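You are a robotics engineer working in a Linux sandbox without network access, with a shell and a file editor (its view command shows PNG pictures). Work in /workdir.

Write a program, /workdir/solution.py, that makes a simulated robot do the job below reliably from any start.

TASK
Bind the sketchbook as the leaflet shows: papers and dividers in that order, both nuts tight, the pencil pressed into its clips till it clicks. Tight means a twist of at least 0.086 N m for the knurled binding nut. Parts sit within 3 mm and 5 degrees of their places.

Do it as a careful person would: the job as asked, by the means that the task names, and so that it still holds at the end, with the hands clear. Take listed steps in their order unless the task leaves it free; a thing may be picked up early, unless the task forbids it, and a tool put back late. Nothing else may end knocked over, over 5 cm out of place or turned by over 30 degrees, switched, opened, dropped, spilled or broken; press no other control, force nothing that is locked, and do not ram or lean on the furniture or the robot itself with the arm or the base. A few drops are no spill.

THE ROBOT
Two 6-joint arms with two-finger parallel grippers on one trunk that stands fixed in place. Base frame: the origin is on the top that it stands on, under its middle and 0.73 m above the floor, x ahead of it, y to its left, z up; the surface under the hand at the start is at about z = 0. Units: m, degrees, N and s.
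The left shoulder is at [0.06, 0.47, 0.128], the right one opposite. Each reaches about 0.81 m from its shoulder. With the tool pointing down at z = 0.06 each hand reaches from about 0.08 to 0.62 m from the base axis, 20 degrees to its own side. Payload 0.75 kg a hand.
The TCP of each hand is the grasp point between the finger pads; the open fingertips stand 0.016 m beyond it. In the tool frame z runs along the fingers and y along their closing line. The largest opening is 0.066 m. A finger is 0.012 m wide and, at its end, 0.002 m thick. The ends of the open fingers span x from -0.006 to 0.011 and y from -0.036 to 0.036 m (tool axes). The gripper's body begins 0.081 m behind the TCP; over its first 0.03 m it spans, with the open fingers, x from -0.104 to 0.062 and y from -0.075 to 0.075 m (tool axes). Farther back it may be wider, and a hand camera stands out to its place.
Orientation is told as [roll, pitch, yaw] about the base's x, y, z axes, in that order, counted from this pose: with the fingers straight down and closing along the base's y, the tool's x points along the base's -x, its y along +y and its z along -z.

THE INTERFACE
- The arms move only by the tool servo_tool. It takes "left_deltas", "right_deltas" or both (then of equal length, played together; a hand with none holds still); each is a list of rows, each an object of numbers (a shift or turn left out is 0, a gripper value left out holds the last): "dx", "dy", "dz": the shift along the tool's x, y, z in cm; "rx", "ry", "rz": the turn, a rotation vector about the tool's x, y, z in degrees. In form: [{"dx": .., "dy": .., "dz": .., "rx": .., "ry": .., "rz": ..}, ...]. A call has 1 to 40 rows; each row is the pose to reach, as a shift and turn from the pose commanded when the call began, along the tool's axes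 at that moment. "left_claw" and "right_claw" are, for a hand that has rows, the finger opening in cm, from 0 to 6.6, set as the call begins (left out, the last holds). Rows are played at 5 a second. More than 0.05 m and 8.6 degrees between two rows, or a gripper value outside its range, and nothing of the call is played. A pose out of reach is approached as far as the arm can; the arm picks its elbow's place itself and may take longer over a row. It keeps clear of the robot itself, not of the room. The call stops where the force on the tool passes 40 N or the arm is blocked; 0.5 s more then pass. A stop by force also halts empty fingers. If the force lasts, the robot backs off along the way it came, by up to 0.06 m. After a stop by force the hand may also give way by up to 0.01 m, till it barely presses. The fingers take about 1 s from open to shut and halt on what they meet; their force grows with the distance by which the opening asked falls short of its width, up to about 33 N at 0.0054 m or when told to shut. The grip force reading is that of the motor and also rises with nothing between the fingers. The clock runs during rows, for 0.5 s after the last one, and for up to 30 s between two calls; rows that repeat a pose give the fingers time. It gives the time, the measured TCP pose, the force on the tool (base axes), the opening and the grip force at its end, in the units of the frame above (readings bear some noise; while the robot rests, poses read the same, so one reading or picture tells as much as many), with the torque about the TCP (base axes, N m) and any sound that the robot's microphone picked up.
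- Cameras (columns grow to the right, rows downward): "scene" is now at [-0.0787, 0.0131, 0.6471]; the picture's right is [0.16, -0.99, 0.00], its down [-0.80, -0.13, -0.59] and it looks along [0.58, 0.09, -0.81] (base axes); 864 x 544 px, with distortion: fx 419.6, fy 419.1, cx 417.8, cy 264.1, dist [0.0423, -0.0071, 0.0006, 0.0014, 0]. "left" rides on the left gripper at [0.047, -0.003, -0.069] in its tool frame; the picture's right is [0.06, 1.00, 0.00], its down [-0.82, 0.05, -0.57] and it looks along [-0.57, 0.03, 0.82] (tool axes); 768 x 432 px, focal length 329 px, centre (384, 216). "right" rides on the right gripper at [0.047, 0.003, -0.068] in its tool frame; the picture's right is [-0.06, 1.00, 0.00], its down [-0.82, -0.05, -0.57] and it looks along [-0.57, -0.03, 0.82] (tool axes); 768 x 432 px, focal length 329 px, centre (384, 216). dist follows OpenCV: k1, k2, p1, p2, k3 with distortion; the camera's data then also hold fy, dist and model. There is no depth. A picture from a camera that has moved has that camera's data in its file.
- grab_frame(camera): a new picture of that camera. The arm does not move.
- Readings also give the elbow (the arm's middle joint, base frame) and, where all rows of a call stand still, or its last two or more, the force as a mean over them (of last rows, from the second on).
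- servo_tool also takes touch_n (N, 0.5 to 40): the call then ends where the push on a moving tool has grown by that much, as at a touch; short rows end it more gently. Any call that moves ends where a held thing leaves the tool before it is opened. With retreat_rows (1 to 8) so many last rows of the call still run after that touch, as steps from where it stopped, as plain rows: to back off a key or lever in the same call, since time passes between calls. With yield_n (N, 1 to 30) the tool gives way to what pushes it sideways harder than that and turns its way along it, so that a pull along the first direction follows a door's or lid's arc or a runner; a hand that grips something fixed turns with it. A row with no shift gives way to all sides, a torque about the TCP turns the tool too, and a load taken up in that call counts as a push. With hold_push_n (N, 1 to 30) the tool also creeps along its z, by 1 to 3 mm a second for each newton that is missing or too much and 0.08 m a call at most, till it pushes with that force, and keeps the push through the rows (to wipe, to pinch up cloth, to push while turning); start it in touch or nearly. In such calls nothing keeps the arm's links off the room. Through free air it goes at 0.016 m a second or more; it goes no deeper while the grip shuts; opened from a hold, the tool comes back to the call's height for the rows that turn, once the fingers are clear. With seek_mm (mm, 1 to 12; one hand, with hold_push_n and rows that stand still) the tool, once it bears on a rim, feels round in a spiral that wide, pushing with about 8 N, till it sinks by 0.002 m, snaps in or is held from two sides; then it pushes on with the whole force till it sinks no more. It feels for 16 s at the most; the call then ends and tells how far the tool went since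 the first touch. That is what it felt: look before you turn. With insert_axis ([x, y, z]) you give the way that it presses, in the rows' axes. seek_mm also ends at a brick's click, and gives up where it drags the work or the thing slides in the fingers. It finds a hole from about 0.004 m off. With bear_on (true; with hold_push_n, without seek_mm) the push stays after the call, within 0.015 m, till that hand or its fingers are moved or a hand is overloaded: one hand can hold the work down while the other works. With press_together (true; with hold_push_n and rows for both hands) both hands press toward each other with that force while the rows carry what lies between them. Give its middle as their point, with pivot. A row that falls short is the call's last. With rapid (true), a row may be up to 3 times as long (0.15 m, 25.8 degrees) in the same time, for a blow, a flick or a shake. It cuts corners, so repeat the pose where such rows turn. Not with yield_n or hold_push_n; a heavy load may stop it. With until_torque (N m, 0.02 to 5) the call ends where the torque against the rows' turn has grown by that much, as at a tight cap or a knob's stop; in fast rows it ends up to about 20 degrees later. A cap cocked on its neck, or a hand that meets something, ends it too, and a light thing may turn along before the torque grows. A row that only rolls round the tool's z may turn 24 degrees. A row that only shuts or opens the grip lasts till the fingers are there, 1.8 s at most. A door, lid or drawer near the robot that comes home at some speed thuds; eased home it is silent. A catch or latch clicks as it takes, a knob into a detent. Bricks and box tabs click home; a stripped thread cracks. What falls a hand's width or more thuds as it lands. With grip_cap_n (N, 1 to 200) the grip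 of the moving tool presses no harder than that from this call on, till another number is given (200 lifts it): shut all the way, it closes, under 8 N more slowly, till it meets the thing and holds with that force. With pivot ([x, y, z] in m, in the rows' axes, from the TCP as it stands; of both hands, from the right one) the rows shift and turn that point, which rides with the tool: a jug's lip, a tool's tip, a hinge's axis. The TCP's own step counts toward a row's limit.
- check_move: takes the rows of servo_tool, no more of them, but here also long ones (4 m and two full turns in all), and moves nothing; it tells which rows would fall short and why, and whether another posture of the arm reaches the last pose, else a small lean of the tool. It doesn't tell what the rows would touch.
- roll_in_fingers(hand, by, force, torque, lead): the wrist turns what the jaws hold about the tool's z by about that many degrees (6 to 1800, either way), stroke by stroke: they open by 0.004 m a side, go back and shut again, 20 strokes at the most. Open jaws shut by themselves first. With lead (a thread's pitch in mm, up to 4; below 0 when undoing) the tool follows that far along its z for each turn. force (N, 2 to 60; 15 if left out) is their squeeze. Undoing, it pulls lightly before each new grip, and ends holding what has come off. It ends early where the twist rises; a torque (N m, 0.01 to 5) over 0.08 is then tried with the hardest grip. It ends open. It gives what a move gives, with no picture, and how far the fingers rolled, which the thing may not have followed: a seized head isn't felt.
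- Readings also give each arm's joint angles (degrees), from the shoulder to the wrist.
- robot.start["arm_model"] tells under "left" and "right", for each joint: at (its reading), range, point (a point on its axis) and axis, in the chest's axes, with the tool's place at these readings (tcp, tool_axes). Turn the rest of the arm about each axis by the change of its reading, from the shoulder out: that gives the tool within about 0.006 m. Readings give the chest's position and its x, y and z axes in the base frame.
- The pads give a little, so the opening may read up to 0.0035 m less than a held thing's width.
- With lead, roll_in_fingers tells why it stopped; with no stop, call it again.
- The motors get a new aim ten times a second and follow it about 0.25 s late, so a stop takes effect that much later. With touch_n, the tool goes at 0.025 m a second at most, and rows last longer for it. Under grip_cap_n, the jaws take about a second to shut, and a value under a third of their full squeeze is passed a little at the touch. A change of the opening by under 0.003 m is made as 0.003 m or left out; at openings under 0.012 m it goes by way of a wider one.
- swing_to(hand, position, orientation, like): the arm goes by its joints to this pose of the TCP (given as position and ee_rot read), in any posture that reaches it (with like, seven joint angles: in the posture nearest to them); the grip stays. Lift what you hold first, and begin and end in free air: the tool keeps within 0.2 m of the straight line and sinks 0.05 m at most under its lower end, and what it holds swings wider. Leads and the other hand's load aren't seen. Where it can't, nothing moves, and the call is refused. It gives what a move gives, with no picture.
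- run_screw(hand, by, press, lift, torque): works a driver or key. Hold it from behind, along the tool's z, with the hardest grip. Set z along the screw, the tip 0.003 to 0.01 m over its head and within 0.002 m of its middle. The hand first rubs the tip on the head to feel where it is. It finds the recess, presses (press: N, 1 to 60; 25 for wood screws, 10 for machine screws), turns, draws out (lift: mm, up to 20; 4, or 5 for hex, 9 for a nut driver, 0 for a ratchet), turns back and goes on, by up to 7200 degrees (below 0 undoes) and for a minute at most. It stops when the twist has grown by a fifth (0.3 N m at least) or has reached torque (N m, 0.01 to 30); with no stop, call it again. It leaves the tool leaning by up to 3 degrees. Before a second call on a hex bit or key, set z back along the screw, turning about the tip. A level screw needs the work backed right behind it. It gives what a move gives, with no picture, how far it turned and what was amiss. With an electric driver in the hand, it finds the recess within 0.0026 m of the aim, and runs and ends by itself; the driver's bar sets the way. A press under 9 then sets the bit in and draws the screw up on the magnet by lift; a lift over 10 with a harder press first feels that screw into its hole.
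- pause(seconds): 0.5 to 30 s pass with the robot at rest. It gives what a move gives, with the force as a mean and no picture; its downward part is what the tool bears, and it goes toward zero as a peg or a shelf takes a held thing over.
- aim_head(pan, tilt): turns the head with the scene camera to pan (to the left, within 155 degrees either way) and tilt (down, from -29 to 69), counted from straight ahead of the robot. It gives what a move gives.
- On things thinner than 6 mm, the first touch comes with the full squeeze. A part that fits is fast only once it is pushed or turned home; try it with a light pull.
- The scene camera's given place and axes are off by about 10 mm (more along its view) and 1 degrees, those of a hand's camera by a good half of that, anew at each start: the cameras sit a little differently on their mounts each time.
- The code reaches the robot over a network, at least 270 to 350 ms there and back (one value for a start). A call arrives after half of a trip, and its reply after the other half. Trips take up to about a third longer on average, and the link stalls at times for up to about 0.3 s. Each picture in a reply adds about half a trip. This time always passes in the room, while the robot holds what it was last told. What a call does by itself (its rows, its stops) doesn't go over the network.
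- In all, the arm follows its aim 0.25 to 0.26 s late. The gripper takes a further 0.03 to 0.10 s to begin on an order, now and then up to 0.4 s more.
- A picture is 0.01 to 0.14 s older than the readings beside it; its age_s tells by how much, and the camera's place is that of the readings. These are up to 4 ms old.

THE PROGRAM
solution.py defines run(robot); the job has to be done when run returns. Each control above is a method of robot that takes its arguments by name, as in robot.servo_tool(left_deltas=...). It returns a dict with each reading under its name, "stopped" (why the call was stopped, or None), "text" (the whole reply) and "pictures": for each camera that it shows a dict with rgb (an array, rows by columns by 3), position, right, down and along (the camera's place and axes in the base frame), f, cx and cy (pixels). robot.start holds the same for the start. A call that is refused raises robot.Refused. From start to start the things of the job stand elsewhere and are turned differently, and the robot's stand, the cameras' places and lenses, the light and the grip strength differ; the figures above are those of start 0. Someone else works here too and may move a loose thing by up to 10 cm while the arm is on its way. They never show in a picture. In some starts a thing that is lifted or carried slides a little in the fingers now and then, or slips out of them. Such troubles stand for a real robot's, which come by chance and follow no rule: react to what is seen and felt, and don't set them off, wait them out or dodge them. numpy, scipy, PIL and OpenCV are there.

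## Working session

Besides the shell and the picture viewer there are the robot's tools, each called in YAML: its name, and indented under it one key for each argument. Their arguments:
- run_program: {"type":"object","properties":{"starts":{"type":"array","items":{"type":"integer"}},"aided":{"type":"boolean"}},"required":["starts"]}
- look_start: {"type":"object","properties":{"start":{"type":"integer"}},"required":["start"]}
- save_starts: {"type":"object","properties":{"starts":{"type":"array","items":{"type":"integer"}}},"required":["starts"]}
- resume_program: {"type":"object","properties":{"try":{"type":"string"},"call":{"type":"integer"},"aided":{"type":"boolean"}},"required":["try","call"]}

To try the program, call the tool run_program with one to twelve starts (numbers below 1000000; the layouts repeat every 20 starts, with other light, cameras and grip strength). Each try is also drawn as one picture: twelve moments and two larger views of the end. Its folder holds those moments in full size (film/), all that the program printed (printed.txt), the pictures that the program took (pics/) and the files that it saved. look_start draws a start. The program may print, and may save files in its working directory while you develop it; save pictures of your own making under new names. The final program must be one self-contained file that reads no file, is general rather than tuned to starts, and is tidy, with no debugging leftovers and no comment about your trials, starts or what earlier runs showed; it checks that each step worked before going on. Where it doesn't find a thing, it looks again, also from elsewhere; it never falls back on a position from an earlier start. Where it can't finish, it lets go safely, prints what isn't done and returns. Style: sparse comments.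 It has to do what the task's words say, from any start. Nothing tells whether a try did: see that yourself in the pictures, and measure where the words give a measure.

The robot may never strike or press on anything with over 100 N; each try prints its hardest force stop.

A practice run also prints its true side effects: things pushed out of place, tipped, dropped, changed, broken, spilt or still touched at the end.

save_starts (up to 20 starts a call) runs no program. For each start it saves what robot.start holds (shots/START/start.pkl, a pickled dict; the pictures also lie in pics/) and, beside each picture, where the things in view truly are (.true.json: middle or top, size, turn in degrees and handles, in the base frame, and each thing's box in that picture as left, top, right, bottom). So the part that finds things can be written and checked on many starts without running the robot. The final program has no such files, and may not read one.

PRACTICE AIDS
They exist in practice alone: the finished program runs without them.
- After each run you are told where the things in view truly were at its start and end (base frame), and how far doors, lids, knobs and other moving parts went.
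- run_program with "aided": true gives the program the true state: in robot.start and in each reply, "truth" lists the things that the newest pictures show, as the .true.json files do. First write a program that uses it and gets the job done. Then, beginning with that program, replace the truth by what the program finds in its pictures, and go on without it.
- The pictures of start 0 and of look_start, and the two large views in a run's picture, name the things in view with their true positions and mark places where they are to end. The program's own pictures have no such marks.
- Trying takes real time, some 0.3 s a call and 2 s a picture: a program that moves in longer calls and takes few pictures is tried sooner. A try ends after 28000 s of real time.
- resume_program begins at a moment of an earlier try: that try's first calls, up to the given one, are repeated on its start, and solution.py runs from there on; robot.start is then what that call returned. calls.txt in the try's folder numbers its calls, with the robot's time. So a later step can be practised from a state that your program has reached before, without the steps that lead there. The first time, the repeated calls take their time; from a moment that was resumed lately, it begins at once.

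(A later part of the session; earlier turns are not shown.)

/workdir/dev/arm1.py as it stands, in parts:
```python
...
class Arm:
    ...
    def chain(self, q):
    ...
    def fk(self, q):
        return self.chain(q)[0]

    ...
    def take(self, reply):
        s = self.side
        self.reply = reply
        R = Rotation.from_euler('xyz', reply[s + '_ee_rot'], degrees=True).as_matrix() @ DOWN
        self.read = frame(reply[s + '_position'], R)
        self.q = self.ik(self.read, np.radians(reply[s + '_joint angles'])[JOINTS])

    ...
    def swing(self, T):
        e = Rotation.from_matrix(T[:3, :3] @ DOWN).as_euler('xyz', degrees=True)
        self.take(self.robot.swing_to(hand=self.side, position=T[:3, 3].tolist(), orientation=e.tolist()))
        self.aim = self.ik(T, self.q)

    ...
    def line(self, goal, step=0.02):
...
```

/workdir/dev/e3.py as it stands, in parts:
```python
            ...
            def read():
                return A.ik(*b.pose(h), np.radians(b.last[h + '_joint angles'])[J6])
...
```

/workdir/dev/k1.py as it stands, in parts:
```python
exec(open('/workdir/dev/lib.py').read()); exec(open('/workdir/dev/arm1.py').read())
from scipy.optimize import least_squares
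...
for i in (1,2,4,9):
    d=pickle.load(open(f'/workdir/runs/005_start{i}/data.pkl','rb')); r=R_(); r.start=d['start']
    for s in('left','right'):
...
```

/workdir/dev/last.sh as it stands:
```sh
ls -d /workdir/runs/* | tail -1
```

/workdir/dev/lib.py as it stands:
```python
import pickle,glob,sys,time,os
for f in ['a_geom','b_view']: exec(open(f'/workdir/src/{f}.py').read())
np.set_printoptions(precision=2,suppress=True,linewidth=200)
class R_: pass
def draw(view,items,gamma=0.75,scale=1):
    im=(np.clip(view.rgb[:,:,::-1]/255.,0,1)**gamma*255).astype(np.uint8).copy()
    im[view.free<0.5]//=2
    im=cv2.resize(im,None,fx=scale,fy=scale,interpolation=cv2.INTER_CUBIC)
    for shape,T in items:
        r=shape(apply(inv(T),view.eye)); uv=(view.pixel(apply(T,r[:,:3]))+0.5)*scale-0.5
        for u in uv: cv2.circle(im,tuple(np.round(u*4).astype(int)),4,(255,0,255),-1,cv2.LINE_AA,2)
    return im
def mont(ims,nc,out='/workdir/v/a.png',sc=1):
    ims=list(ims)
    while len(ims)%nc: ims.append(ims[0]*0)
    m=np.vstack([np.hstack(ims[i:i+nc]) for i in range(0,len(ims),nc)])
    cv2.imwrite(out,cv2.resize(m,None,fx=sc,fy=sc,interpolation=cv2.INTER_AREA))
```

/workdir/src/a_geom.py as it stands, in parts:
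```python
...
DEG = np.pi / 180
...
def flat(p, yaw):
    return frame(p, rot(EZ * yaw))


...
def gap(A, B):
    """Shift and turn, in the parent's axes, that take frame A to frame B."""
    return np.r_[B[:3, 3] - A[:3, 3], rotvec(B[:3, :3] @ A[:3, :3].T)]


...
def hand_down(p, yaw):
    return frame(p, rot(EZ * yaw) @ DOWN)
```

```bash
cd /workdir; head -52 runs/006_start2/printed.txt
```

```text
pre dq [0.43 0.79 0.19 0.43 0.86 0.32] lead [ 0.27 -0.41  0.31  0.27 -0.01  0.38] p [213.6  33.2  81.8]
a dq [ 0.01 -0.03  0.11  0.   -0.08  0.01] lead [ 0.29 -0.34  0.24  0.31  0.11  0.4 ] p [213.4  33.4  81.5]
a dq [0.14 0.1  0.03 0.03 0.1  0.14] lead [ 0.19 -0.39  0.26  0.32  0.05  0.3 ] p [212.   33.5  80.6]
a dq [-0.01  0.07  0.23  0.4   0.14  0.19] lead [ 0.23 -0.43  0.06 -0.04 -0.05  0.15] p [210.2  34.7  78.9]
a dq [ 0.03 -0.01  0.29 -0.07 -0.09  0.05] lead [ 0.24 -0.37 -0.19  0.06  0.08  0.15] p [209.8  35.8  77.6]
a dq [-0.01  0.06 -0.03  0.06  0.1  -0.03] lead [ 0.29 -0.39 -0.12  0.04  0.02  0.21] p [209.6  36.   77.3]
a dq [ 0.05  0.02  0.    0.   -0.03  0.05] lead [ 0.28 -0.37 -0.08  0.07  0.09  0.2 ] p [209.2  35.8  77.1]
a dq [ 0.   -0.02  0.1   0.   -0.08  0.  ] lead [ 0.32 -0.31 -0.14  0.11  0.2   0.24] p [209.1  36.   76.8]
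a dq [ 0.1   0.03 -0.01 -0.03  0.07  0.01] lead [ 0.26 -0.3  -0.09  0.19  0.17  0.27] p [208.4  36.   76.6]
a dq [0.03 0.17 0.06 0.06 0.21 0.02] lead [ 0.27 -0.43 -0.11  0.16 -0.    0.29] p [207.6  37.   75. ]
a dq [ 0.02  0.    0.04  0.   -0.04  0.02] lead [ 0.29 -0.39 -0.11  0.2   0.08  0.31] p [207.4  37.   74.8]
a dq [ 0.13  0.07 -0.09 -0.03  0.11  0.14] lead [ 0.2  -0.42  0.02  0.27  0.    0.21] p [206.5  36.7  74.7]
a dq [ 0.02 -0.03  0.11  0.   -0.08  0.01] lead [ 0.23 -0.35 -0.05  0.31  0.12  0.23] p [206.3  36.9  74.4]
s dq [ 0.05  0.01  0.07 -0.03  0.02  0.06] lead [ 0.18 -0.36 -0.12  0.34  0.11  0.18] p [205.9  37.2  74. ]
s dq [-0.01  0.06 -0.02  0.06  0.08 -0.03] lead [ 0.19 -0.43 -0.1   0.27  0.03  0.2 ] p [205.7  37.4  73.6]
s dq [ 0.01  0.04  0.08  0.   -0.12  0.01] lead [ 0.18 -0.46 -0.18  0.27  0.14  0.19] p [205.6  37.4  72.9]
b dq [ 0.01  0.    0.01  0.09  0.01 -0.12] lead [ 0.21 -0.43 -0.15  0.22  0.17  0.35] p [205.2  37.4  72.8]
b dq [0.02 0.01 0.01 0.07 0.1  0.  ] lead [ 0.23 -0.4  -0.13  0.19  0.1   0.38] p [204.7  37.7  72.7]
b dq [ 0.04 -0.03  0.09  0.   -0.06  0.04] lead [ 0.23 -0.33 -0.17  0.23  0.2   0.38] p [204.3  37.8  72.5]
b dq [ 0.11  0.08 -0.05  0.07  0.09 -0.  ] lead [ 0.16 -0.37 -0.09  0.21  0.15  0.43] p [203.2  37.6  72.1]
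b dq [0.02 0.01 0.2  0.07 0.   0.5 ] lead [ 0.18 -0.33 -0.25  0.17  0.19 -0.03] p [202.5  38.5  71.1]
b dq [ 0.04  0.02  0.01 -0.03  0.06  0.05] lead [ 0.18 -0.32 -0.22  0.24  0.16 -0.05] p [202.2  38.7  70.9]
b dq [ 0.03 -0.    0.04  0.09 -0.01 -0.09] lead [ 0.19 -0.28 -0.22  0.19  0.22  0.09] p [201.6  38.7  70.7]
b dq [-0.01  0.01  0.03  0.07  0.08 -0.02] lead [ 0.24 -0.25 -0.22  0.16  0.17  0.15] p [201.3  39.1  70.5]
b dq [ 0.    0.05 -0.04  0.1   0.02 -0.02] lead [ 0.27 -0.26 -0.14  0.11  0.19  0.21] p [201.   38.9  70.3]
b dq [ 0.04  0.02  0.01 -0.03  0.06  0.05] lead [ 0.27 -0.24 -0.1   0.18  0.17  0.2 ] p [200.7  39.1  70.1]
b dq [-0.   -0.01  0.08  0.07  0.05 -0.01] lead [ 0.31 -0.19 -0.14  0.15  0.15  0.26] p [200.3  39.6  69.8]
b dq [ 0.03  0.08 -0.05  0.06  0.09 -0.08] lead [ 0.32 -0.24 -0.06  0.13  0.1   0.37] p [199.8  39.6  69.4]
c dq [ 0.29 -0.01  0.15  0.04 -0.14  0.38] lead [ 0.18 -0.07 -0.05  0.24  0.39  0.14] p [197.4  39.1  68.8]
c dq [ 0.11  0.18  0.06  0.27  0.26 -0.05] lead [ 0.22 -0.1   0.04  0.13  0.28  0.34] p [195.3  39.9  67.2]
c dq [0.05 0.14 0.32 0.24 0.14 0.01] lead [ 0.32 -0.1  -0.13  0.04  0.29  0.48] p [193.4  41.7  64.7]
c dq [ 0.24  0.09  0.19 -0.01  0.21  0.46] lead [ 0.23 -0.04 -0.16  0.2   0.23  0.18] p [191.1  42.9  63.2]
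c dq [0.12 0.19 0.17 0.32 0.04 0.05] lead [ 0.26 -0.08 -0.19  0.03  0.34  0.28] p [188.8  43.5  61. ]
c dq [ 0.33  0.2   0.08 -0.02  0.3   0.56] lead [ 0.08 -0.14 -0.11  0.19  0.19 -0.13] p [185.9  44.4  59.2]
d dq [0.38 0.35 0.59 0.31 0.28 0.25] lead [ 0.2   0.01 -0.2   0.38  0.41  0.12] p [180.7  47.6  54.1]
d dq [0.46 0.48 0.33 0.57 0.67 0.3 ] lead [ 0.25  0.03 -0.02  0.31  0.24  0.32] p [174.1  50.6  49.5]
d dq [0.44 0.38 0.69 0.48 0.33 0.69] lead [ 0.31  0.15 -0.21  0.33  0.4   0.13] p [167.8  54.5  44.1]
d dq [0.4  0.63 0.26 0.66 0.71 0.17] lead [0.4  0.01 0.03 0.18 0.2  0.46] p [161.4  57.7  39. ]
pre dq [-0.67 -0.86  0.04 -0.48 -0.89 -0.59] lead [-0.03 -2.14 -1.24 -0.22  0.04 -0.11] p [169.   55.5  44.5]
a dq [-0.06 -0.08 -0.18 -0.03 -0.05 -0.07] lead [-0.01 -2.1  -1.1  -0.23  0.05 -0.07] p [169.9  54.4  45.8]
a dq [-0.08 -0.06 -0.17 -0.16 -0.02 -0.05] lead [ 0.04 -2.08 -0.97 -0.12  0.02 -0.06] p [171.3  53.7  46.9]
a dq [ 0.03  0.02 -0.36 -0.14  0.09  0.06] lead [-0.03 -2.14 -0.65 -0.02 -0.11 -0.16] p [172.   52.2  48.3]
a dq [-0.03 -0.03 -0.03 -0.14 -0.19 -0.01] lead [-0.05 -2.15 -0.66  0.09  0.04 -0.19] p [172.9  51.6  48.5]
a dq [ 0.02 -0.07  0.03 -0.07 -0.09  0.03] lead [-0.11 -2.12 -0.73  0.11  0.09 -0.26] p [173.   51.4  48.8]
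a dq [-0.03 -0.   -0.07  0.02 -0.02 -0.04] lead [-0.12 -2.16 -0.7   0.05  0.07 -0.26] p [173.3  51.   49.1]
a dq [-0.13 -0.06  0.05 -0.01 -0.07 -0.23] lead [-0.03 -2.14 -0.78  0.02  0.1  -0.07] p [174.3  51.2  49.3]
a dq [-0.06 -0.03 -0.04  0.02 -0.02 -0.07] lead [-0.01 -2.15 -0.79 -0.03  0.08 -0.04] p [174.8  51.   49.7]
a dq [-0.07  0.02 -0.1  -0.18 -0.07 -0.03] lead [ 0.02 -2.21 -0.73  0.11  0.11 -0.05] p [176.1  50.6  49.9]
a dq [-0.03 -0.06  0.03  0.02 -0.06 -0.04] lead [ 0.01 -2.19 -0.79  0.04  0.13 -0.04] p [176.3  50.5  50.2]
a dq [ 0.05 -0.   -0.05 -0.09  0.02  0.07] lead [-0.08 -2.23 -0.79  0.1   0.08 -0.15] p [176.3  50.3  50.4]
a dq [ 0.01 -0.05 -0.15  0.06  0.   -0.01] lead [-0.13 -2.22 -0.68 -0.    0.03 -0.18] p [176.3  49.4  51.4]
s dq [-0.02 -0.08 -0.09 -0.07  0.04 -0.  ] lead [-0.11 -2.14 -0.59  0.07 -0.01 -0.18] p [176.8  49.1  52.4]
```

```bash
cd /workdir; cat > dev/k2.py <<'EOF'
exec(open('/workdir/dev/lib.py').read()); exec(open('/workdir/dev/arm1.py').read())
import matplotlib; matplotlib.use('Agg'); import matplotlib.pyplot as plt
D=pickle.load(open('/workdir/runs/006_start2/d.pkl','rb'))
A=np.array([d[1] for d in D])/DEG; Q=np.array([d[2] for d in D])/DEG
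fig,ax=plt.subplots(2,3,figsize=(15,9))
for j in range(6):
    a=ax.flat[j]; a.plot(A[:,j],Q[:,j],'.-'); a.grid(); a.set_title(str(j))
plt.tight_layout(); plt.savefig('/workdir/v/a.png',dpi=80)
# stiffness
for i in (2,9):
    d=pickle.load(open(f'/workdir/runs/005_start{i}/data.pkl','rb')); r=R_(); r.start=d['start']; a=Arm(r,'left')
    X=[];Y=[]
    for l in d['LOG']:
        if l['side']!='left' or np.abs(l['aim']-l['q']).max()>4*DEG: continue
        T,ax_,pt=a.chain(l['q']); J=np.vstack([np.cross(ax_,T[:3,3]-pt).T,ax_.T])
        Y.append(J.T@np.r_[l['F'],l['M']]); X.append(l['aim']-l['q'])
    X=np.array(X);Y=np.array(Y)
    for j in range(6):
        c=np.polyfit(X[:,j],Y[:,j],1); print(i,j,c,np.corrcoef(X[:,j],Y[:,j])[0,1],Y[:,j].min(),Y[:,j].max())
EOF
python3 dev/k2.py
```

```text
Traceback (most recent call last):
  File "/workdir/dev/k2.py", line 2, in <module>
    import matplotlib; matplotlib.use('Agg'); import matplotlib.pyplot as plt
    ^^^^^^^^^^^^^^^^^
ModuleNotFoundError: No module named 'matplotlib'
```

```bash
cd /workdir; cat >> dev/lib.py <<'EOF'
def plot(series,w=480,h=320,title=''):
    im=np.full((h,w,3),255,np.uint8); X=np.concatenate([np.asarray(s[0],float) for s in series]); Y=np.concatenate([np.asarray(s[1],float) for s in series])
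    x0,x1,y0,y1=X.min(),X.max()+1e-9,Y.min(),Y.max()+1e-9
    for k,(x,y) in enumerate(series):
        c=[(200,0,0),(0,0,200),(0,150,0),(0,0,0),(200,0,200)][k%5]
        P=np.c_[40+(np.asarray(x)-x0)/(x1-x0)*(w-50),h-20-(np.asarray(y)-y0)/(y1-y0)*(h-40)].astype(np.int32)
        cv2.polylines(im,[P],False,c,1,cv2.LINE_AA)
        for p in P: cv2.circle(im,tuple(int(v) for v in p),2,c,-1)
    for t,p in (('%.2f'%y1,(0,24)),('%.2f'%y0,(0,h-22)),('%.2f'%x0,(40,h-4)),('%.2f'%x1,(w-50,h-4)),(title,(w//2,12))): cv2.putText(im,t,p,0,0.4,(0,0,0))
    return im
EOF
python3 - <<'EOF'
import re
s=open('/workdir/dev/k2.py').read()
s=s.replace("import matplotlib; matplotlib.use('Agg'); import matplotlib.pyplot as plt\n","")
a=s.index('fig,ax'); b=s.index('# stiffness')
s=s[:a]+"mont([plot([(A[:,j],A[:,j]-Q[:,j])],title=str(j)) for j in range(6)],3)\n"+s[b:]
open('/workdir/dev/k2.py','w').write(s)
EOF
python3 dev/k2.py
```

```text
2 0 [-53.11  -0.02] -0.49417389270088447 -0.9663800000000005 0.7984700000000025
2 1 [54.84  1.98] 0.42090594058480835 -3.5467323604236562 4.802167163148586
2 2 [-388.52   -3.04] -0.7871519753577453 -8.01829928070109 7.8054052814958075
2 3 [-25.15  -0.04] -0.40775048826478955 -0.483345844760495 0.41602946410938835
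2 4 [338.88  -0.6 ] 0.5263856710931056 -6.511620770908447 5.852789023663698
2 5 [-3.92 -0.  ] -0.5182156657465458 -0.07107764992671693 0.06743200079818729
9 0 [-80.38   0.04] -0.7271946261016988 -0.7836400000000019 0.8502200000000021
9 1 [-8.1   0.52] -0.09106024815640082 -2.6385898455936605 3.999635617016887
9 2 [-420.25   -2.38] -0.9053440780255618 -6.477216748746741 6.879144442328712
9 3 [-11.17  -0.04] -0.1911032790302973 -0.411845659416755 0.5072472299457019
9 4 [146.18   0.05] 0.3017505251636963 -4.509171583670142 4.305201794392815
9 5 [-1.78 -0.  ] -0.21505129614427493 -0.07104728840035192 0.07923382235546628
```

View /workdir/v/a.png

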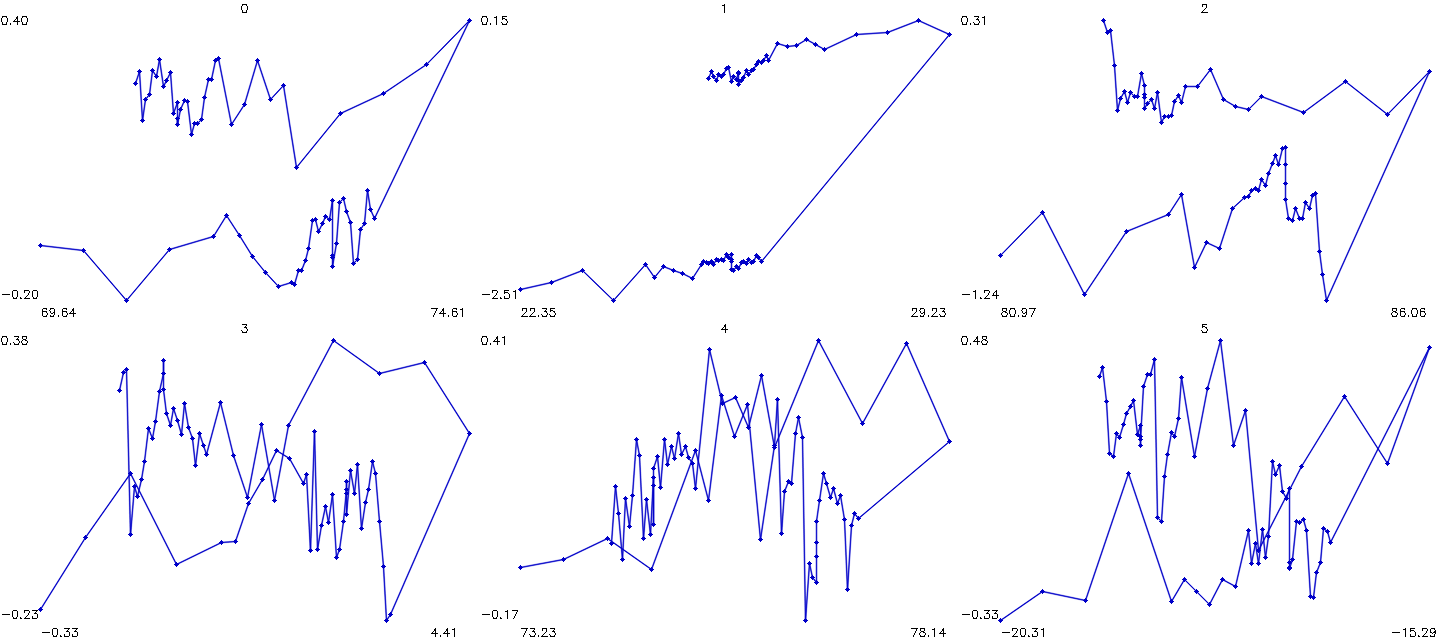

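```bash
cd /workdir; cat > dev/k3.py <<'EOF'
exec(open('/workdir/dev/lib.py').read()); exec(open('/workdir/dev/arm1.py').read())
D=pickle.load(open('/workdir/runs/006_start2/d.pkl','rb'))
d=pickle.load(open(f'/workdir/runs/005_start2/data.pkl','rb')); r=R_(); r.start=d['start']; a=Arm(r,'left')
for k,x in enumerate(D):
    T,ax_,pt=a.chain(x[2]); J=np.vstack([np.cross(ax_,T[:3,3]-pt).T,ax_.T]); tau=J.T@np.r_[x[4],0,0,0]
    if k<60: print(x[0],'lead',(x[1]-x[2])/DEG,'cart',gap(x[3],a.fk(x[1]))*np.r_[[1e3]*3,[1/DEG]*3],'F',np.array(x[4]),'tau',tau[:3])
EOF
python3 dev/k3.py
```

```text
pre lead [ 0.27 -0.41  0.31  0.27 -0.01  0.38] cart [-3.29  0.14  1.76 -0.18  0.2   0.19] F [1.  1.  2.6] tau [-0.59 -1.18 -0.55]
a lead [ 0.29 -0.34  0.24  0.31  0.11  0.4 ] cart [-3.65  0.14  1.55 -0.08  0.27  0.2 ] F [0.7 0.1 3.4] tau [-0.32 -1.58 -0.99]
a lead [ 0.19 -0.39  0.26  0.32  0.05  0.3 ] cart [-2.8   0.24  1.94 -0.18  0.25  0.21] F [ 2.5 -4.8  6.6] tau [-0.36 -3.31 -3.4 ]
a lead [ 0.23 -0.43  0.06 -0.04 -0.05  0.15] cart [-1.56 -0.75  3.13 -0.37 -0.18 -0.09] F [-1.7  3.2  2.2] tau [ 0.26 -0.84  0.44]
a lead [ 0.24 -0.37 -0.19  0.06  0.08  0.15] cart [-1.71 -1.65  3.92 -0.47 -0.11 -0.08] F [ 3.1 -6.3  5.6] tau [-0.4  -2.93 -3.59]
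a lead [ 0.29 -0.39 -0.12  0.04  0.02  0.21] cart [-2.06 -1.64  3.71 -0.47 -0.14 -0.07] F [-0.2 -0.1  3.2] tau [ 0.1  -1.47 -0.89]
a lead [ 0.28 -0.37 -0.08  0.07  0.09  0.2 ] cart [-2.22 -1.23  3.41 -0.37 -0.06 -0.06] F [ 1.6 -2.5  3.4] tau [-0.32 -1.71 -1.78]
a lead [ 0.32 -0.31 -0.14  0.11  0.2   0.24] cart [-2.67 -1.22  3.2  -0.26  0.01 -0.05] F [ 2.2 -2.3  3.8] tau [-0.61 -1.89 -1.9 ]
a lead [ 0.26 -0.3  -0.09  0.19  0.17  0.27] cart [-2.53 -1.01  2.9  -0.26  0.08  0.06] F [ 2.2 -3.9  4.3] tau [-0.38 -2.2  -2.48]
a lead [ 0.27 -0.43 -0.11  0.16 -0.    0.29] cart [-2.28 -1.8   3.99 -0.56 -0.04  0.07] F [-2.8 10.2 -0.2] tau [-0.29  0.65  3.18]
a lead [ 0.29 -0.39 -0.11  0.2   0.08  0.31] cart [-2.63 -1.59  3.69 -0.46  0.03  0.08] F [-2.1  8.8  1.4] tau [-0.39 -0.16  2.29]
a lead [ 0.2  -0.42  0.02  0.27  0.    0.21] cart [-2.29 -1.07  3.29 -0.45  0.1   0.09] F [ 2.3 -2.9  4.2] tau [-0.57 -2.11 -2.17]
a lead [ 0.23 -0.35 -0.05  0.31  0.12  0.23] cart [-2.64 -1.06  3.09 -0.35  0.17  0.1 ] F [ 2.  -1.8  4.7] tau [-0.6  -2.28 -1.97]
s lead [ 0.18 -0.36 -0.12  0.34  0.11  0.18] cart [-2.24 -1.36  3.49 -0.45  0.17  0.1 ] F [ 0.8 -1.4  4.5] tau [-0.14 -2.14 -1.69]
s lead [ 0.19 -0.43 -0.1   0.27  0.03  0.2 ] cart [-2.04 -1.56  3.89 -0.55  0.07  0.1 ] F [ 0.2 -0.2  4.1] tau [-0.06 -1.89 -1.18]
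s lead [ 0.18 -0.46 -0.18  0.27  0.14  0.19] cart [-1.94 -1.56  4.59 -0.55  0.07  0.1 ] F [0.1 0.2 3.3] tau [-0.07 -1.5  -0.85]
b lead [ 0.21 -0.43 -0.15  0.22  0.17  0.35] cart [-2.09 -1.34  4.19 -0.45  0.05  0.21] F [ 1.3 -0.6  3.3] tau [-0.48 -1.56 -1.19]
b lead [ 0.23 -0.4  -0.13  0.19  0.1   0.38] cart [-2.15 -1.43  3.79 -0.44  0.02  0.21] F [ 1.7 -2.1  3. ] tau [-0.43 -1.51 -1.57]
b lead [ 0.23 -0.33 -0.17  0.23  0.2   0.38] cart [-2.3  -1.31  3.49 -0.34  0.09  0.23] F [ 1.6 -1.9  3. ] tau [-0.42 -1.5  -1.5 ]
b lead [ 0.16 -0.37 -0.09  0.21  0.15  0.43] cart [-1.75 -0.89  3.4  -0.34  0.06  0.33] F [ 2.4 -4.6  5. ] tau [-0.38 -2.57 -2.88]
b lead [ 0.18 -0.33 -0.25  0.17  0.19 -0.03] cart [-1.6  -1.57  3.9  -0.43  0.03 -0.16] F [ 2.1 -2.6  3.9] tau [-0.54 -1.95 -1.98]
b lead [ 0.18 -0.32 -0.22  0.24  0.16 -0.05] cart [-1.86 -1.55  3.61 -0.43  0.1  -0.15] F [ 2.1 -0.9  3.6] tau [-0.78 -1.72 -1.42]
b lead [ 0.19 -0.28 -0.22  0.19  0.22  0.09] cart [-1.81 -1.32  3.32 -0.32  0.07 -0.04] F [ 2.1 -2.7  3.8] tau [-0.52 -1.91 -1.98]
b lead [ 0.24 -0.25 -0.22  0.16  0.17  0.15] cart [-2.06 -1.5   3.02 -0.32  0.05 -0.04] F [-1.8  3.3  1.8] tau [ 0.31 -0.6   0.63]
b lead [ 0.27 -0.26 -0.14  0.11  0.19  0.21] cart [-2.31 -1.08  2.73 -0.22  0.02 -0.03] F [ 2.5 -5.1  5.6] tau [-0.36 -2.87 -3.18]
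b lead [ 0.27 -0.24 -0.1   0.18  0.17  0.2 ] cart [-2.56 -1.05  2.44 -0.21  0.09 -0.02] F [-0.8  1.6  2.7] tau [ 0.12 -1.12 -0.19]
b lead [ 0.31 -0.19 -0.14  0.15  0.15  0.26] cart [-2.72 -1.32  2.25 -0.21  0.06 -0.01] F [ 1.9 -5.4  6.2] tau [-0.06 -3.14 -3.37]
b lead [ 0.32 -0.24 -0.06  0.13  0.1   0.37] cart [-2.77 -1.1   2.17 -0.2   0.03  0.09] F [ 3.5 -4.4  4.1] tau [-0.89 -2.17 -2.68]
c lead [ 0.18 -0.07 -0.05  0.24  0.39  0.14] cart [-2.43  0.27  0.95  0.19  0.29  0.04] F [ 0.6 -3.1  4. ] tau [ 0.17 -2.   -2.  ]
c lead [ 0.22 -0.1   0.04  0.13  0.28  0.34] cart [-2.4   0.34  0.74  0.18  0.15  0.15] F [ 1.3 -3.   4.5] tau [-0.15 -2.23 -2.17]
c lead [ 0.32 -0.1  -0.13  0.04  0.29  0.48] cart [-2.56 -0.57  1.45  0.08  0.01  0.17] F [0.6 0.5 2.8] tau [-0.32 -1.24 -0.64]
c lead [ 0.23 -0.04 -0.16  0.2   0.23  0.18] cart [-2.31 -0.86  1.17 -0.02  0.17  0.01] F [-0.5  0.6  3. ] tau [ 0.13 -1.29 -0.55]
c lead [ 0.26 -0.08 -0.19  0.03  0.34  0.28] cart [-2.07 -0.54  1.61  0.08  0.02  0.01] F [-0.2 -0.3  4.8] tau [ 0.12 -2.15 -1.3 ]
c lead [ 0.08 -0.14 -0.11  0.19  0.19 -0.13] cart [-1.22 -0.5   1.66 -0.12  0.17 -0.15] F [-1.4  4.8  1.9] tau [-0.01 -0.5   1.06]
d lead [ 0.2   0.01 -0.2   0.38  0.41  0.12] cart [-2.83 -0.49  1.05  0.12  0.39  0.04] F [ 0.9 -1.2  3.7] tau [-0.24 -1.73 -1.35]
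d lead [ 0.25  0.03 -0.02  0.31  0.24  0.32] cart [-3.01 -0.12  0.1   0.18  0.3   0.18] F [0.6 0.7 3. ] tau [-0.33 -1.26 -0.56]
d lead [ 0.31  0.15 -0.21  0.33  0.4   0.13] cart [-3.44 -0.51  0.11  0.25  0.37 -0.07] F [ 1.7 -2.2  4.1] tau [-0.47 -1.98 -1.78]
d lead [0.4  0.01 0.03 0.18 0.2  0.46] cart [-3.71 -0.05 -0.01  0.25  0.13  0.11] F [ 2.3 -1.9  3.4] tau [-0.76 -1.66 -1.56]
pre lead [-0.03 -2.14 -1.24 -0.22  0.04 -0.11] cart [ 3.55 -8.68 21.41 -3.15 -1.13 -0.17] F [-2.   0.4 -7.6] tau [0.79 3.34 2.08]
a lead [-0.01 -2.1  -1.1  -0.23  0.05 -0.07] cart [ 3.19 -7.83 20.56 -2.96 -1.09 -0.16] F [-2.3  2.6 -6.3] tau [0.67 2.97 2.48]
a lead [ 0.04 -2.08 -0.97 -0.12  0.02 -0.06] cart [ 2.33 -7.39 19.92 -2.88 -0.96 -0.14] F [-2.   4.1 -7.3] tau [0.38 3.51 3.16]
a lead [-0.03 -2.14 -0.65 -0.02 -0.11 -0.16] cart [ 2.17 -6.14 18.97 -2.79 -0.82 -0.13] F [-1.4  5.7 -6.7] tau [-0.05  3.37  3.45]
a lead [-0.05 -2.15 -0.66  0.09  0.04 -0.19] cart [ 1.81 -5.8  19.23 -2.7  -0.69 -0.11] F [ 1.1 -6.1 -3.8] tau [ 0.23  1.16 -1.04]
a lead [-0.11 -2.12 -0.73  0.11  0.09 -0.26] cart [ 2.25 -5.85 19.39 -2.71 -0.65 -0.11] F [ 1.  -3.8 -5.6] tau [0.01 2.12 0.1 ]
a lead [-0.12 -2.16 -0.7   0.05  0.07 -0.26] cart [ 2.49 -5.7  19.55 -2.71 -0.72 -0.12] F [-0.2 -3.7 -6.3] tau [0.5  2.46 0.41]
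a lead [-0.03 -2.14 -0.78  0.02  0.1  -0.07] cart [ 2.03 -6.15 19.81 -2.72 -0.78 -0.03] F [ 1.6 -8.4 -4.5] tau [ 0.29  1.28 -1.6 ]
a lead [-0.01 -2.15 -0.79 -0.03  0.08 -0.04] cart [ 2.07 -6.2  19.87 -2.73 -0.85 -0.04] F [ 0.1 -0.6 -5. ] tau [0.03 2.12 1.01]
a lead [ 0.02 -2.21 -0.73  0.11  0.11 -0.05] cart [ 1.31 -6.05 20.14 -2.74 -0.72 -0.03] F [  2.1 -10.3  -2.9] tau [ 0.32  0.44 -2.6 ]
a lead [ 0.01 -2.19 -0.79  0.04  0.13 -0.04] cart [ 1.65 -6.2  20.3  -2.75 -0.78 -0.04] F [ 0.5 -1.5 -5.5] tau [-0.04  2.27  0.83]
a lead [-0.08 -2.23 -0.79  0.1   0.08 -0.15] cart [ 2.19 -6.25 20.56 -2.85 -0.75 -0.04] F [ 0.   2.1 -5.9] tau [-0.24  2.73  2.06]
a lead [-0.13 -2.22 -0.68 -0.    0.03 -0.18] cart [ 2.73 -5.59 20.03 -2.76 -0.81 -0.05] F [-2.   4.3 -8.8] tau [0.34 4.2  3.61]
s lead [-0.11 -2.14 -0.59  0.07 -0.01 -0.18] cart [ 2.23 -5.29 19.03 -2.66 -0.71 -0.04] F [-1.4  2.3 -5.6] tau [0.32 2.64 2.18]
s lead [-0.1  -2.12 -0.49  0.04 -0.04 -0.16] cart [ 2.13 -4.79 18.43 -2.56 -0.71 -0.04] F [-0.9  2.  -6.5] tau [0.15 3.01 2.27]
s lead [ 0.01 -2.07 -0.4   0.05 -0.1   0.05] cart [ 1.13 -4.69 17.63 -2.46 -0.71  0.06] F [ 0.4 -3.9 -4.5] tau [ 0.29  1.68 -0.1 ]
b lead [-0.03 -2.1  -0.4  -0.02 -0.09  0.02] cart [ 1.67 -4.54 17.9  -2.47 -0.78  0.05] F [ 1.7 -5.7 -4.2] tau [-0.04  1.4  -0.82]
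b lead [-0.02 -2.07 -0.49 -0.08 -0.06  0.04] cart [ 1.91 -4.78 18.07 -2.48 -0.84  0.04] F [-0.6 -2.6 -4.9] tau [0.56 1.98 0.48]
b lead [-0.04 -2.13 -0.44 -0.1  -0.17  0.12] cart [ 2.16 -4.93 18.23 -2.58 -0.91  0.13] F [-0.3 -2.3 -6. ] tau [0.4  2.47 0.82]
b lead [-0.05 -2.12 -0.48  0.04  0.21  0.09] cart [ 1.5  -3.97 18.6  -2.29 -0.67  0.15] F [  4.4 -13.3  -1.8] tau [-0.27 -0.24 -3.92]
b lead [-0.03 -2.14 -0.54 -0.02  0.25  0.13] cart [ 1.54 -4.11 18.98 -2.3  -0.74  0.14] F [ 1.3 -4.8 -4.7] tau [ 0.03  1.7  -0.38]
b lead [-0.03 -2.12 -0.6   0.02  0.22 -0.09] cart [ 1.58 -4.55 19.15 -2.41 -0.71 -0.06] F [ 0.3 -2.  -7.1] tau [0.11 2.98 1.14]
```

```bash
cd /workdir; cat > dev/e6.py <<'EOF'
import pickle
def run(robot):
    np.set_printoptions(precision=2, suppress=True, linewidth=200)
    L, R = Arm(robot, 'left'), Arm(robot, 'right')
    R.swing(hand_down([0.33, -0.40, 0.22], 0))
    L.swing(hand_down([0.25, 0.05, 0.15], -90 * DEG))
    for i in range(2): L.line(hand_down([0.22, 0.03, 0.12], -90 * DEG))
    def do(rows, tag):
        L.take(robot.servo_tool(left_deltas=rows)); r = L.reply
        print(tag, r['left_position'], r['left_ee_rot'], r['left_joint angles'], r['left_torque'], r.get('left_mean force'))
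    do([dict(rz=2, dy=0.5)], 'pre')
    for i in range(16): do([dict(rz=0.1)] * 2, 'rz')
    for i in range(12): do([dict(rz=-3), dict(rz=0.1), dict(rz=0.1)], 'rz-detour')
    do([dict(dy=0.3)], 'pre')
    for i in range(16): do([dict(dy=0.025)] * 2, 'dy')
    for i in range(16): do([dict(dy=0.025, rz=-3), dict(dy=0.025), dict(dy=0.025)], 'dy-detour')
EOF
cat src/a_geom.py dev/arm1.py dev/e6.py > solution.py
```

```text
(no output)
```

run_program:
  starts: [2]
  aided: true

```text
start 2: the program ran to its end; ended at 86 s after 66 calls; force stops 0; side effects: none; picture: runs/007_start2/film.png
truly, at the start (base frame, m): back cover middle [0.319, -0.018, 0.025], turned -166.0 degrees; white paper block middle [0.344, 0.305, 0.03], turned -90.0 degrees; red divider card middle [0.32, -0.248, 0.027], turned -95.0 degrees; brown paper block middle [0.431, 0.305, 0.03], turned -90.0 degrees; yellow divider card middle [0.233, -0.24, 0.027], turned -95.0 degrees; black paper block middle [0.257, 0.305, 0.03], turned -90.0 degrees; front cover middle [0.407, -0.256, 0.033], turned -95.0 degrees; walnut spine strip middle [0.332, -0.124, 0.028], turned -5.0 degrees; knurled binding nut middle [0.245, 0.18, 0.025], turned -90.0 degrees; knurled binding nut middle [0.3, 0.18, 0.025], turned -90.0 degrees; orange pocket pencil middle [0.405, 0.18, 0.029], turned 0.0 degrees; cover parts board middle [0.328, -0.22, 0.016], turned -95.0 degrees; paper parts board middle [0.35, 0.275, 0.016], turned -90.0 degrees; leaflet middle [0.618, -0.011, 0.133], turned -90.0 degrees
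truly, at the end (base frame, m): back cover middle [0.319, -0.018, 0.025], turned -166.0 degrees; white paper block middle [0.344, 0.305, 0.03], turned -90.0 degrees; red divider card middle [0.32, -0.248, 0.027], turned -95.0 degrees; brown paper block middle [0.431, 0.305, 0.03], turned -90.0 degrees; yellow divider card middle [0.233, -0.24, 0.027], turned -95.0 degrees; black paper block middle [0.257, 0.305, 0.03], turned -90.0 degrees; front cover middle [0.407, -0.256, 0.033], turned -95.0 degrees; walnut spine strip middle [0.332, -0.124, 0.028], turned -5.0 degrees; knurled binding nut middle [0.245, 0.18, 0.025], turned -90.0 degrees; knurled binding nut middle [0.3, 0.18, 0.025], turned -90.0 degrees; orange pocket pencil middle [0.405, 0.18, 0.029], turned 0.0 degrees; cover parts board middle [0.328, -0.22, 0.016], turned -95.0 degrees; paper parts board middle [0.35, 0.275, 0.016], turned -90.0 degrees; leaflet middle [0.618, -0.011, 0.133], turned -90.0 degrees
7] None
dy [0.2276, 0.0286, 0.1198] [0.3, 0.1, -95.0] [69.4, 24.3, 0.0, 76.8, -0.4, 79.0, -25.6] [-0.22, 0.01, 0.05] None
dy [0.2277, 0.0287, 0.1197] [0.3, 0.1, -95.0] [69.4, 24.3, 0.0, 76.7, -0.4, 79.0, -25.6] [-0.18, -0.02, 0.05] None
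dy [0.2282, 0.0286, 0.1197] [0.3, 0.1, -95.0] [69.3, 24.3, 0.0, 76.7, -0.4, 79.0, -25.7] [-0.11, 0.0, 0.03] None
dy [0.2283, 0.0286, 0.1197] [0.3, 0.1, -95.0] [69.3, 24.3, 0.0, 76.7, -0.4, 79.0, -25.7] [-0.12, 0.06, 0.05] None
dy [0.2284, 0.0286, 0.1196] [0.3, 0.1, -95.0] [69.3, 24.3, 0.0, 76.7, -0.4, 79.0, -25.7] [-0.13, 0.0, 0.03] None
dy-detour [0.2293, 0.0298, 0.1197] [0.1, 0.4, -94.6] [69.1, 24.5, 0.0, 76.5, -0.3, 79.4, -25.5] [-0.04, 0.05, 0.04] None
dy-detour [0.2297, 0.0297, 0.1197] [0.2, 0.4, -94.9] [69.1, 24.5, 0.0, 76.4, -0.4, 79.4, -25.8] [0.12, 0.15, 0.05] None
dy-detour [0.2298, 0.0295, 0.1197] [0.1, 0.3, -94.5] [69.0, 24.5, 0.0, 76.4, -0.2, 79.4, -25.5] [-0.08, 0.04, 0.05] None
dy-detour [0.2302, 0.0294, 0.1198] [0.2, 0.3, -94.5] [69.0, 24.5, 0.0, 76.3, -0.3, 79.4, -25.4] [-0.05, 0.06, 0.0] None
dy-detour [0.2305, 0.0293, 0.1203] [0.0, 0.2, -94.7] [68.9, 24.5, 0.0, 76.3, -0.1, 79.4, -25.8] [-0.11, -0.14, 0.0] None
dy-detour [0.231, 0.0294, 0.1202] [0.2, 0.3, -94.6] [68.9, 24.6, 0.0, 76.3, -0.3, 79.4, -25.7] [0.14, 0.12, 0.06] None
dy-detour [0.2305, 0.0291, 0.1202] [0.0, 0.2, -94.9] [68.9, 24.6, 0.0, 76.3, -0.1, 79.4, -26.0] [-0.3, -0.23, -0.02] None
dy-detour [0.2309, 0.0291, 0.1202] [0.1, 0.3, -94.8] [68.9, 24.6, 0.0, 76.2, -0.2, 79.4, -25.9] [0.15, 0.15, 0.03] None
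dy-detour [0.2312, 0.0289, 0.12] [0.2, 0.3, -94.8] [68.9, 24.6, 0.0, 76.2, -0.3, 79.4, -25.9] [0.18, 0.17, 0.03] None
dy-detour [0.2307, 0.0286, 0.1199] [0.0, 0.2, -95.0] [68.9, 24.6, 0.0, 76.2, -0.1, 79.4, -26.1] [-0.11, -0.15, 0.03] None
dy-detour [0.2311, 0.0287, 0.1199] [0.1, 0.3, -94.6] [68.9, 24.6, 0.0, 76.2, -0.2, 79.4, -25.7] [-0.18, 0.05, 0.06] None
dy-detour [0.2315, 0.0287, 0.1199] [0.2, 0.3, -94.9] [68.9, 24.7, 0.0, 76.2, -0.3, 79.4, -26.0] [0.12, 0.17, 0.06] None
dy-detour [0.2317, 0.0286, 0.12] [0.0, 0.2, -94.9] [68.8, 24.7, 0.0, 76.1, -0.1, 79.4, -26.1] [-0.3, -0.22, 0.03] None
dy-detour [0.2318, 0.0286, 0.1202] [0.1, 0.2, -94.7] [68.8, 24.7, 0.0, 76.1, -0.2, 79.4, -25.9] [0.13, 0.12, 0.06] None
dy-detour [0.2321, 0.0287, 0.1201] [0.2, 0.2, -94.4] [68.8, 24.7, 0.0, 76.1, -0.3, 79.4, -25.7] [0.15, 0.16, 0.04] None
dy-detour [0.2317, 0.0285, 0.12] [0.0, 0.2, -94.7] [68.8, 24.7, 0.0, 76.1, -0.1, 79.4, -25.9] [-0.1, -0.13, 0.01] None
```

```bash
cd /workdir; head -42 $(sh dev/last.sh)/printed.txt
```

```text
pre [0.2219, 0.0306, 0.1203] [0.2, 0.3, -91.9] [69.9, 23.7, 0.0, 77.6, -0.4, 79.0, -22.0] [-0.41, -0.06, 0.03] None
rz [0.2226, 0.0299, 0.1204] [0.2, 0.3, -92.0] [69.9, 23.8, 0.0, 77.4, -0.4, 79.1, -22.1] [-0.44, -0.05, 0.07] None
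rz [0.2228, 0.0297, 0.1206] [0.2, 0.3, -92.0] [69.9, 23.8, 0.0, 77.3, -0.4, 79.1, -22.1] [-0.4, -0.08, 0.08] None
rz [0.223, 0.0298, 0.1207] [0.1, 0.2, -92.5] [69.7, 23.9, 0.0, 77.3, -0.2, 79.1, -22.8] [0.19, -0.03, 0.02] None
rz [0.2231, 0.0298, 0.1207] [0.1, 0.2, -92.5] [69.7, 23.9, 0.0, 77.2, -0.2, 79.1, -22.8] [0.16, -0.01, 0.0] None
rz [0.2234, 0.0298, 0.1206] [0.1, 0.2, -92.5] [69.7, 23.9, 0.0, 77.2, -0.2, 79.1, -22.8] [-0.13, -0.15, 0.02] None
rz [0.2235, 0.0297, 0.1207] [0.1, 0.2, -92.5] [69.7, 23.9, 0.0, 77.2, -0.2, 79.1, -22.8] [-0.11, -0.13, 0.03] None
rz [0.2239, 0.0294, 0.1209] [0.1, 0.2, -92.5] [69.7, 23.9, 0.0, 77.2, -0.2, 79.1, -22.8] [-0.12, -0.13, 0.02] None
rz [0.2242, 0.0292, 0.1209] [0.1, 0.1, -92.7] [69.7, 23.9, 0.0, 77.1, -0.2, 79.0, -23.1] [0.36, 0.24, 0.06] None
rz [0.2242, 0.0292, 0.1207] [0.1, 0.1, -92.7] [69.7, 24.0, 0.0, 77.2, -0.2, 79.0, -23.1] [0.31, 0.23, 0.1] None
rz [0.2242, 0.0292, 0.1206] [0.1, 0.2, -92.7] [69.7, 24.0, 0.0, 77.2, -0.2, 79.0, -23.1] [0.3, 0.16, 0.04] None
rz [0.2242, 0.0292, 0.1204] [0.1, 0.2, -92.7] [69.7, 24.0, 0.0, 77.2, -0.2, 79.0, -23.1] [0.31, 0.18, 0.03] None
rz [0.2242, 0.0293, 0.1201] [0.1, 0.2, -92.7] [69.7, 24.0, 0.0, 77.2, -0.2, 79.0, -23.1] [0.3, 0.19, 0.06] None
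rz [0.2243, 0.0293, 0.12] [0.2, 0.2, -93.0] [69.7, 24.0, 0.0, 77.2, -0.3, 79.0, -23.3] [0.19, 0.2, 0.05] None
rz [0.2243, 0.0293, 0.1199] [0.2, 0.2, -93.0] [69.7, 24.0, 0.0, 77.2, -0.3, 78.9, -23.3] [0.21, 0.16, 0.07] None
rz [0.2243, 0.0292, 0.1198] [0.2, 0.2, -93.0] [69.7, 24.0, 0.0, 77.2, -0.3, 78.9, -23.3] [0.15, 0.14, 0.03] None
rz [0.2245, 0.0293, 0.1197] [0.3, 0.2, -93.4] [69.7, 24.0, 0.0, 77.2, -0.3, 78.9, -23.7] [0.38, 0.2, 0.04] None
rz-detour [0.2241, 0.0292, 0.1194] [0.1, 0.2, -93.3] [69.7, 24.0, 0.0, 77.2, -0.2, 78.9, -23.6] [0.13, 0.11, 0.04] None
rz-detour [0.2244, 0.0294, 0.1192] [0.2, 0.2, -93.7] [69.7, 24.0, 0.0, 77.2, -0.3, 78.9, -24.0] [0.22, 0.21, 0.04] None
rz-detour [0.2241, 0.0292, 0.1191] [0.1, 0.2, -93.8] [69.7, 24.0, 0.0, 77.3, -0.2, 78.9, -24.1] [0.21, 0.18, 0.05] None
rz-detour [0.2243, 0.0294, 0.119] [0.2, 0.3, -93.9] [69.7, 24.1, 0.0, 77.3, -0.3, 78.9, -24.1] [0.02, 0.12, 0.03] None
rz-detour [0.2239, 0.0292, 0.1189] [0.1, 0.2, -93.9] [69.7, 24.1, 0.0, 77.3, -0.2, 78.9, -24.2] [0.15, 0.16, 0.03] None
rz-detour [0.2241, 0.0293, 0.1189] [0.2, 0.3, -94.0] [69.7, 24.1, 0.0, 77.3, -0.3, 78.9, -24.3] [-0.04, 0.12, 0.05] None
rz-detour [0.2238, 0.0291, 0.1189] [0.1, 0.2, -94.0] [69.7, 24.1, 0.0, 77.3, -0.2, 78.9, -24.2] [-0.03, 0.12, 0.04] None
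rz-detour [0.2241, 0.0291, 0.1189] [0.2, 0.3, -94.3] [69.7, 24.1, 0.0, 77.2, -0.3, 78.9, -24.6] [-0.03, 0.13, 0.08] None
rz-detour [0.2238, 0.0289, 0.119] [0.1, 0.2, -94.3] [69.7, 24.1, 0.0, 77.2, -0.2, 78.9, -24.6] [-0.07, 0.08, 0.05] None
rz-detour [0.2242, 0.029, 0.1189] [0.2, 0.3, -94.2] [69.7, 24.1, 0.0, 77.2, -0.3, 78.9, -24.5] [0.15, 0.16, 0.06] None
rz-detour [0.2239, 0.0289, 0.1188] [0.1, 0.2, -94.4] [69.7, 24.1, 0.0, 77.2, -0.2, 78.9, -24.7] [0.16, 0.11, 0.03] None
rz-detour [0.2242, 0.0291, 0.1186] [0.2, 0.3, -94.8] [69.7, 24.1, 0.0, 77.2, -0.3, 78.9, -25.0] [0.14, 0.18, 0.02] None
pre [0.2248, 0.0296, 0.1186] [0.2, 0.3, -95.0] [69.6, 24.1, 0.0, 77.3, -0.3, 78.8, -25.3] [0.08, 0.13, 0.03] None
dy [0.2251, 0.0296, 0.1186] [0.2, 0.3, -95.0] [69.6, 24.1, 0.0, 77.2, -0.3, 78.8, -25.4] [-0.33, -0.03, 0.04] None
dy [0.2253, 0.0295, 0.1188] [0.2, 0.3, -95.0] [69.6, 24.1, 0.0, 77.2, -0.3, 78.9, -25.4] [-0.32, -0.02, 0.05] None
dy [0.2255, 0.0292, 0.1192] [0.2, 0.3, -95.0] [69.5, 24.2, 0.0, 77.1, -0.4, 78.9, -25.4] [-0.13, 0.05, 0.02] None
dy [0.2257, 0.0291, 0.1193] [0.2, 0.2, -95.0] [69.5, 24.2, 0.0, 77.1, -0.4, 78.9, -25.4] [-0.21, 0.01, 0.03] None
dy [0.226, 0.0291, 0.1194] [0.3, 0.2, -95.0] [69.5, 24.2, 0.0, 77.1, -0.4, 78.9, -25.5] [-0.27, -0.02, 0.04] None
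dy [0.2263, 0.0292, 0.1191] [0.3, 0.2, -95.0] [69.5, 24.2, 0.0, 77.0, -0.4, 78.9, -25.5] [-0.28, -0.01, 0.09] None
dy [0.2265, 0.0291, 0.1192] [0.3, 0.2, -95.0] [69.5, 24.2, 0.0, 77.0, -0.4, 78.9, -25.5] [-0.26, 0.01, 0.06] None
dy [0.2266, 0.029, 0.1193] [0.3, 0.2, -95.0] [69.5, 24.2, 0.0, 76.9, -0.4, 78.9, -25.5] [-0.26, -0.01, 0.04] None
dy [0.2267, 0.0289, 0.1194] [0.3, 0.2, -95.0] [69.4, 24.2, 0.0, 76.9, -0.4, 78.9, -25.5] [-0.2, -0.03, 0.01] None
dy [0.2271, 0.0287, 0.1197] [0.3, 0.2, -94.9] [69.4, 24.3, 0.0, 76.9, -0.4, 78.9, -25.5] [-0.17, -0.02, 0.07] None
dy [0.2275, 0.0288, 0.1197] [0.3, 0.2, -95.0] [69.4, 24.3, 0.0, 76.8, -0.4, 78.9, -25.6] [-0.19, -0.04, 0.07] None
dy [0.2276, 0.0286, 0.1198] [0.3, 0.1, -95.0] [69.4, 24.3, 0.0, 76.8, -0.4, 79.0, -25.6] [-0.22, 0.01, 0.05] None
```

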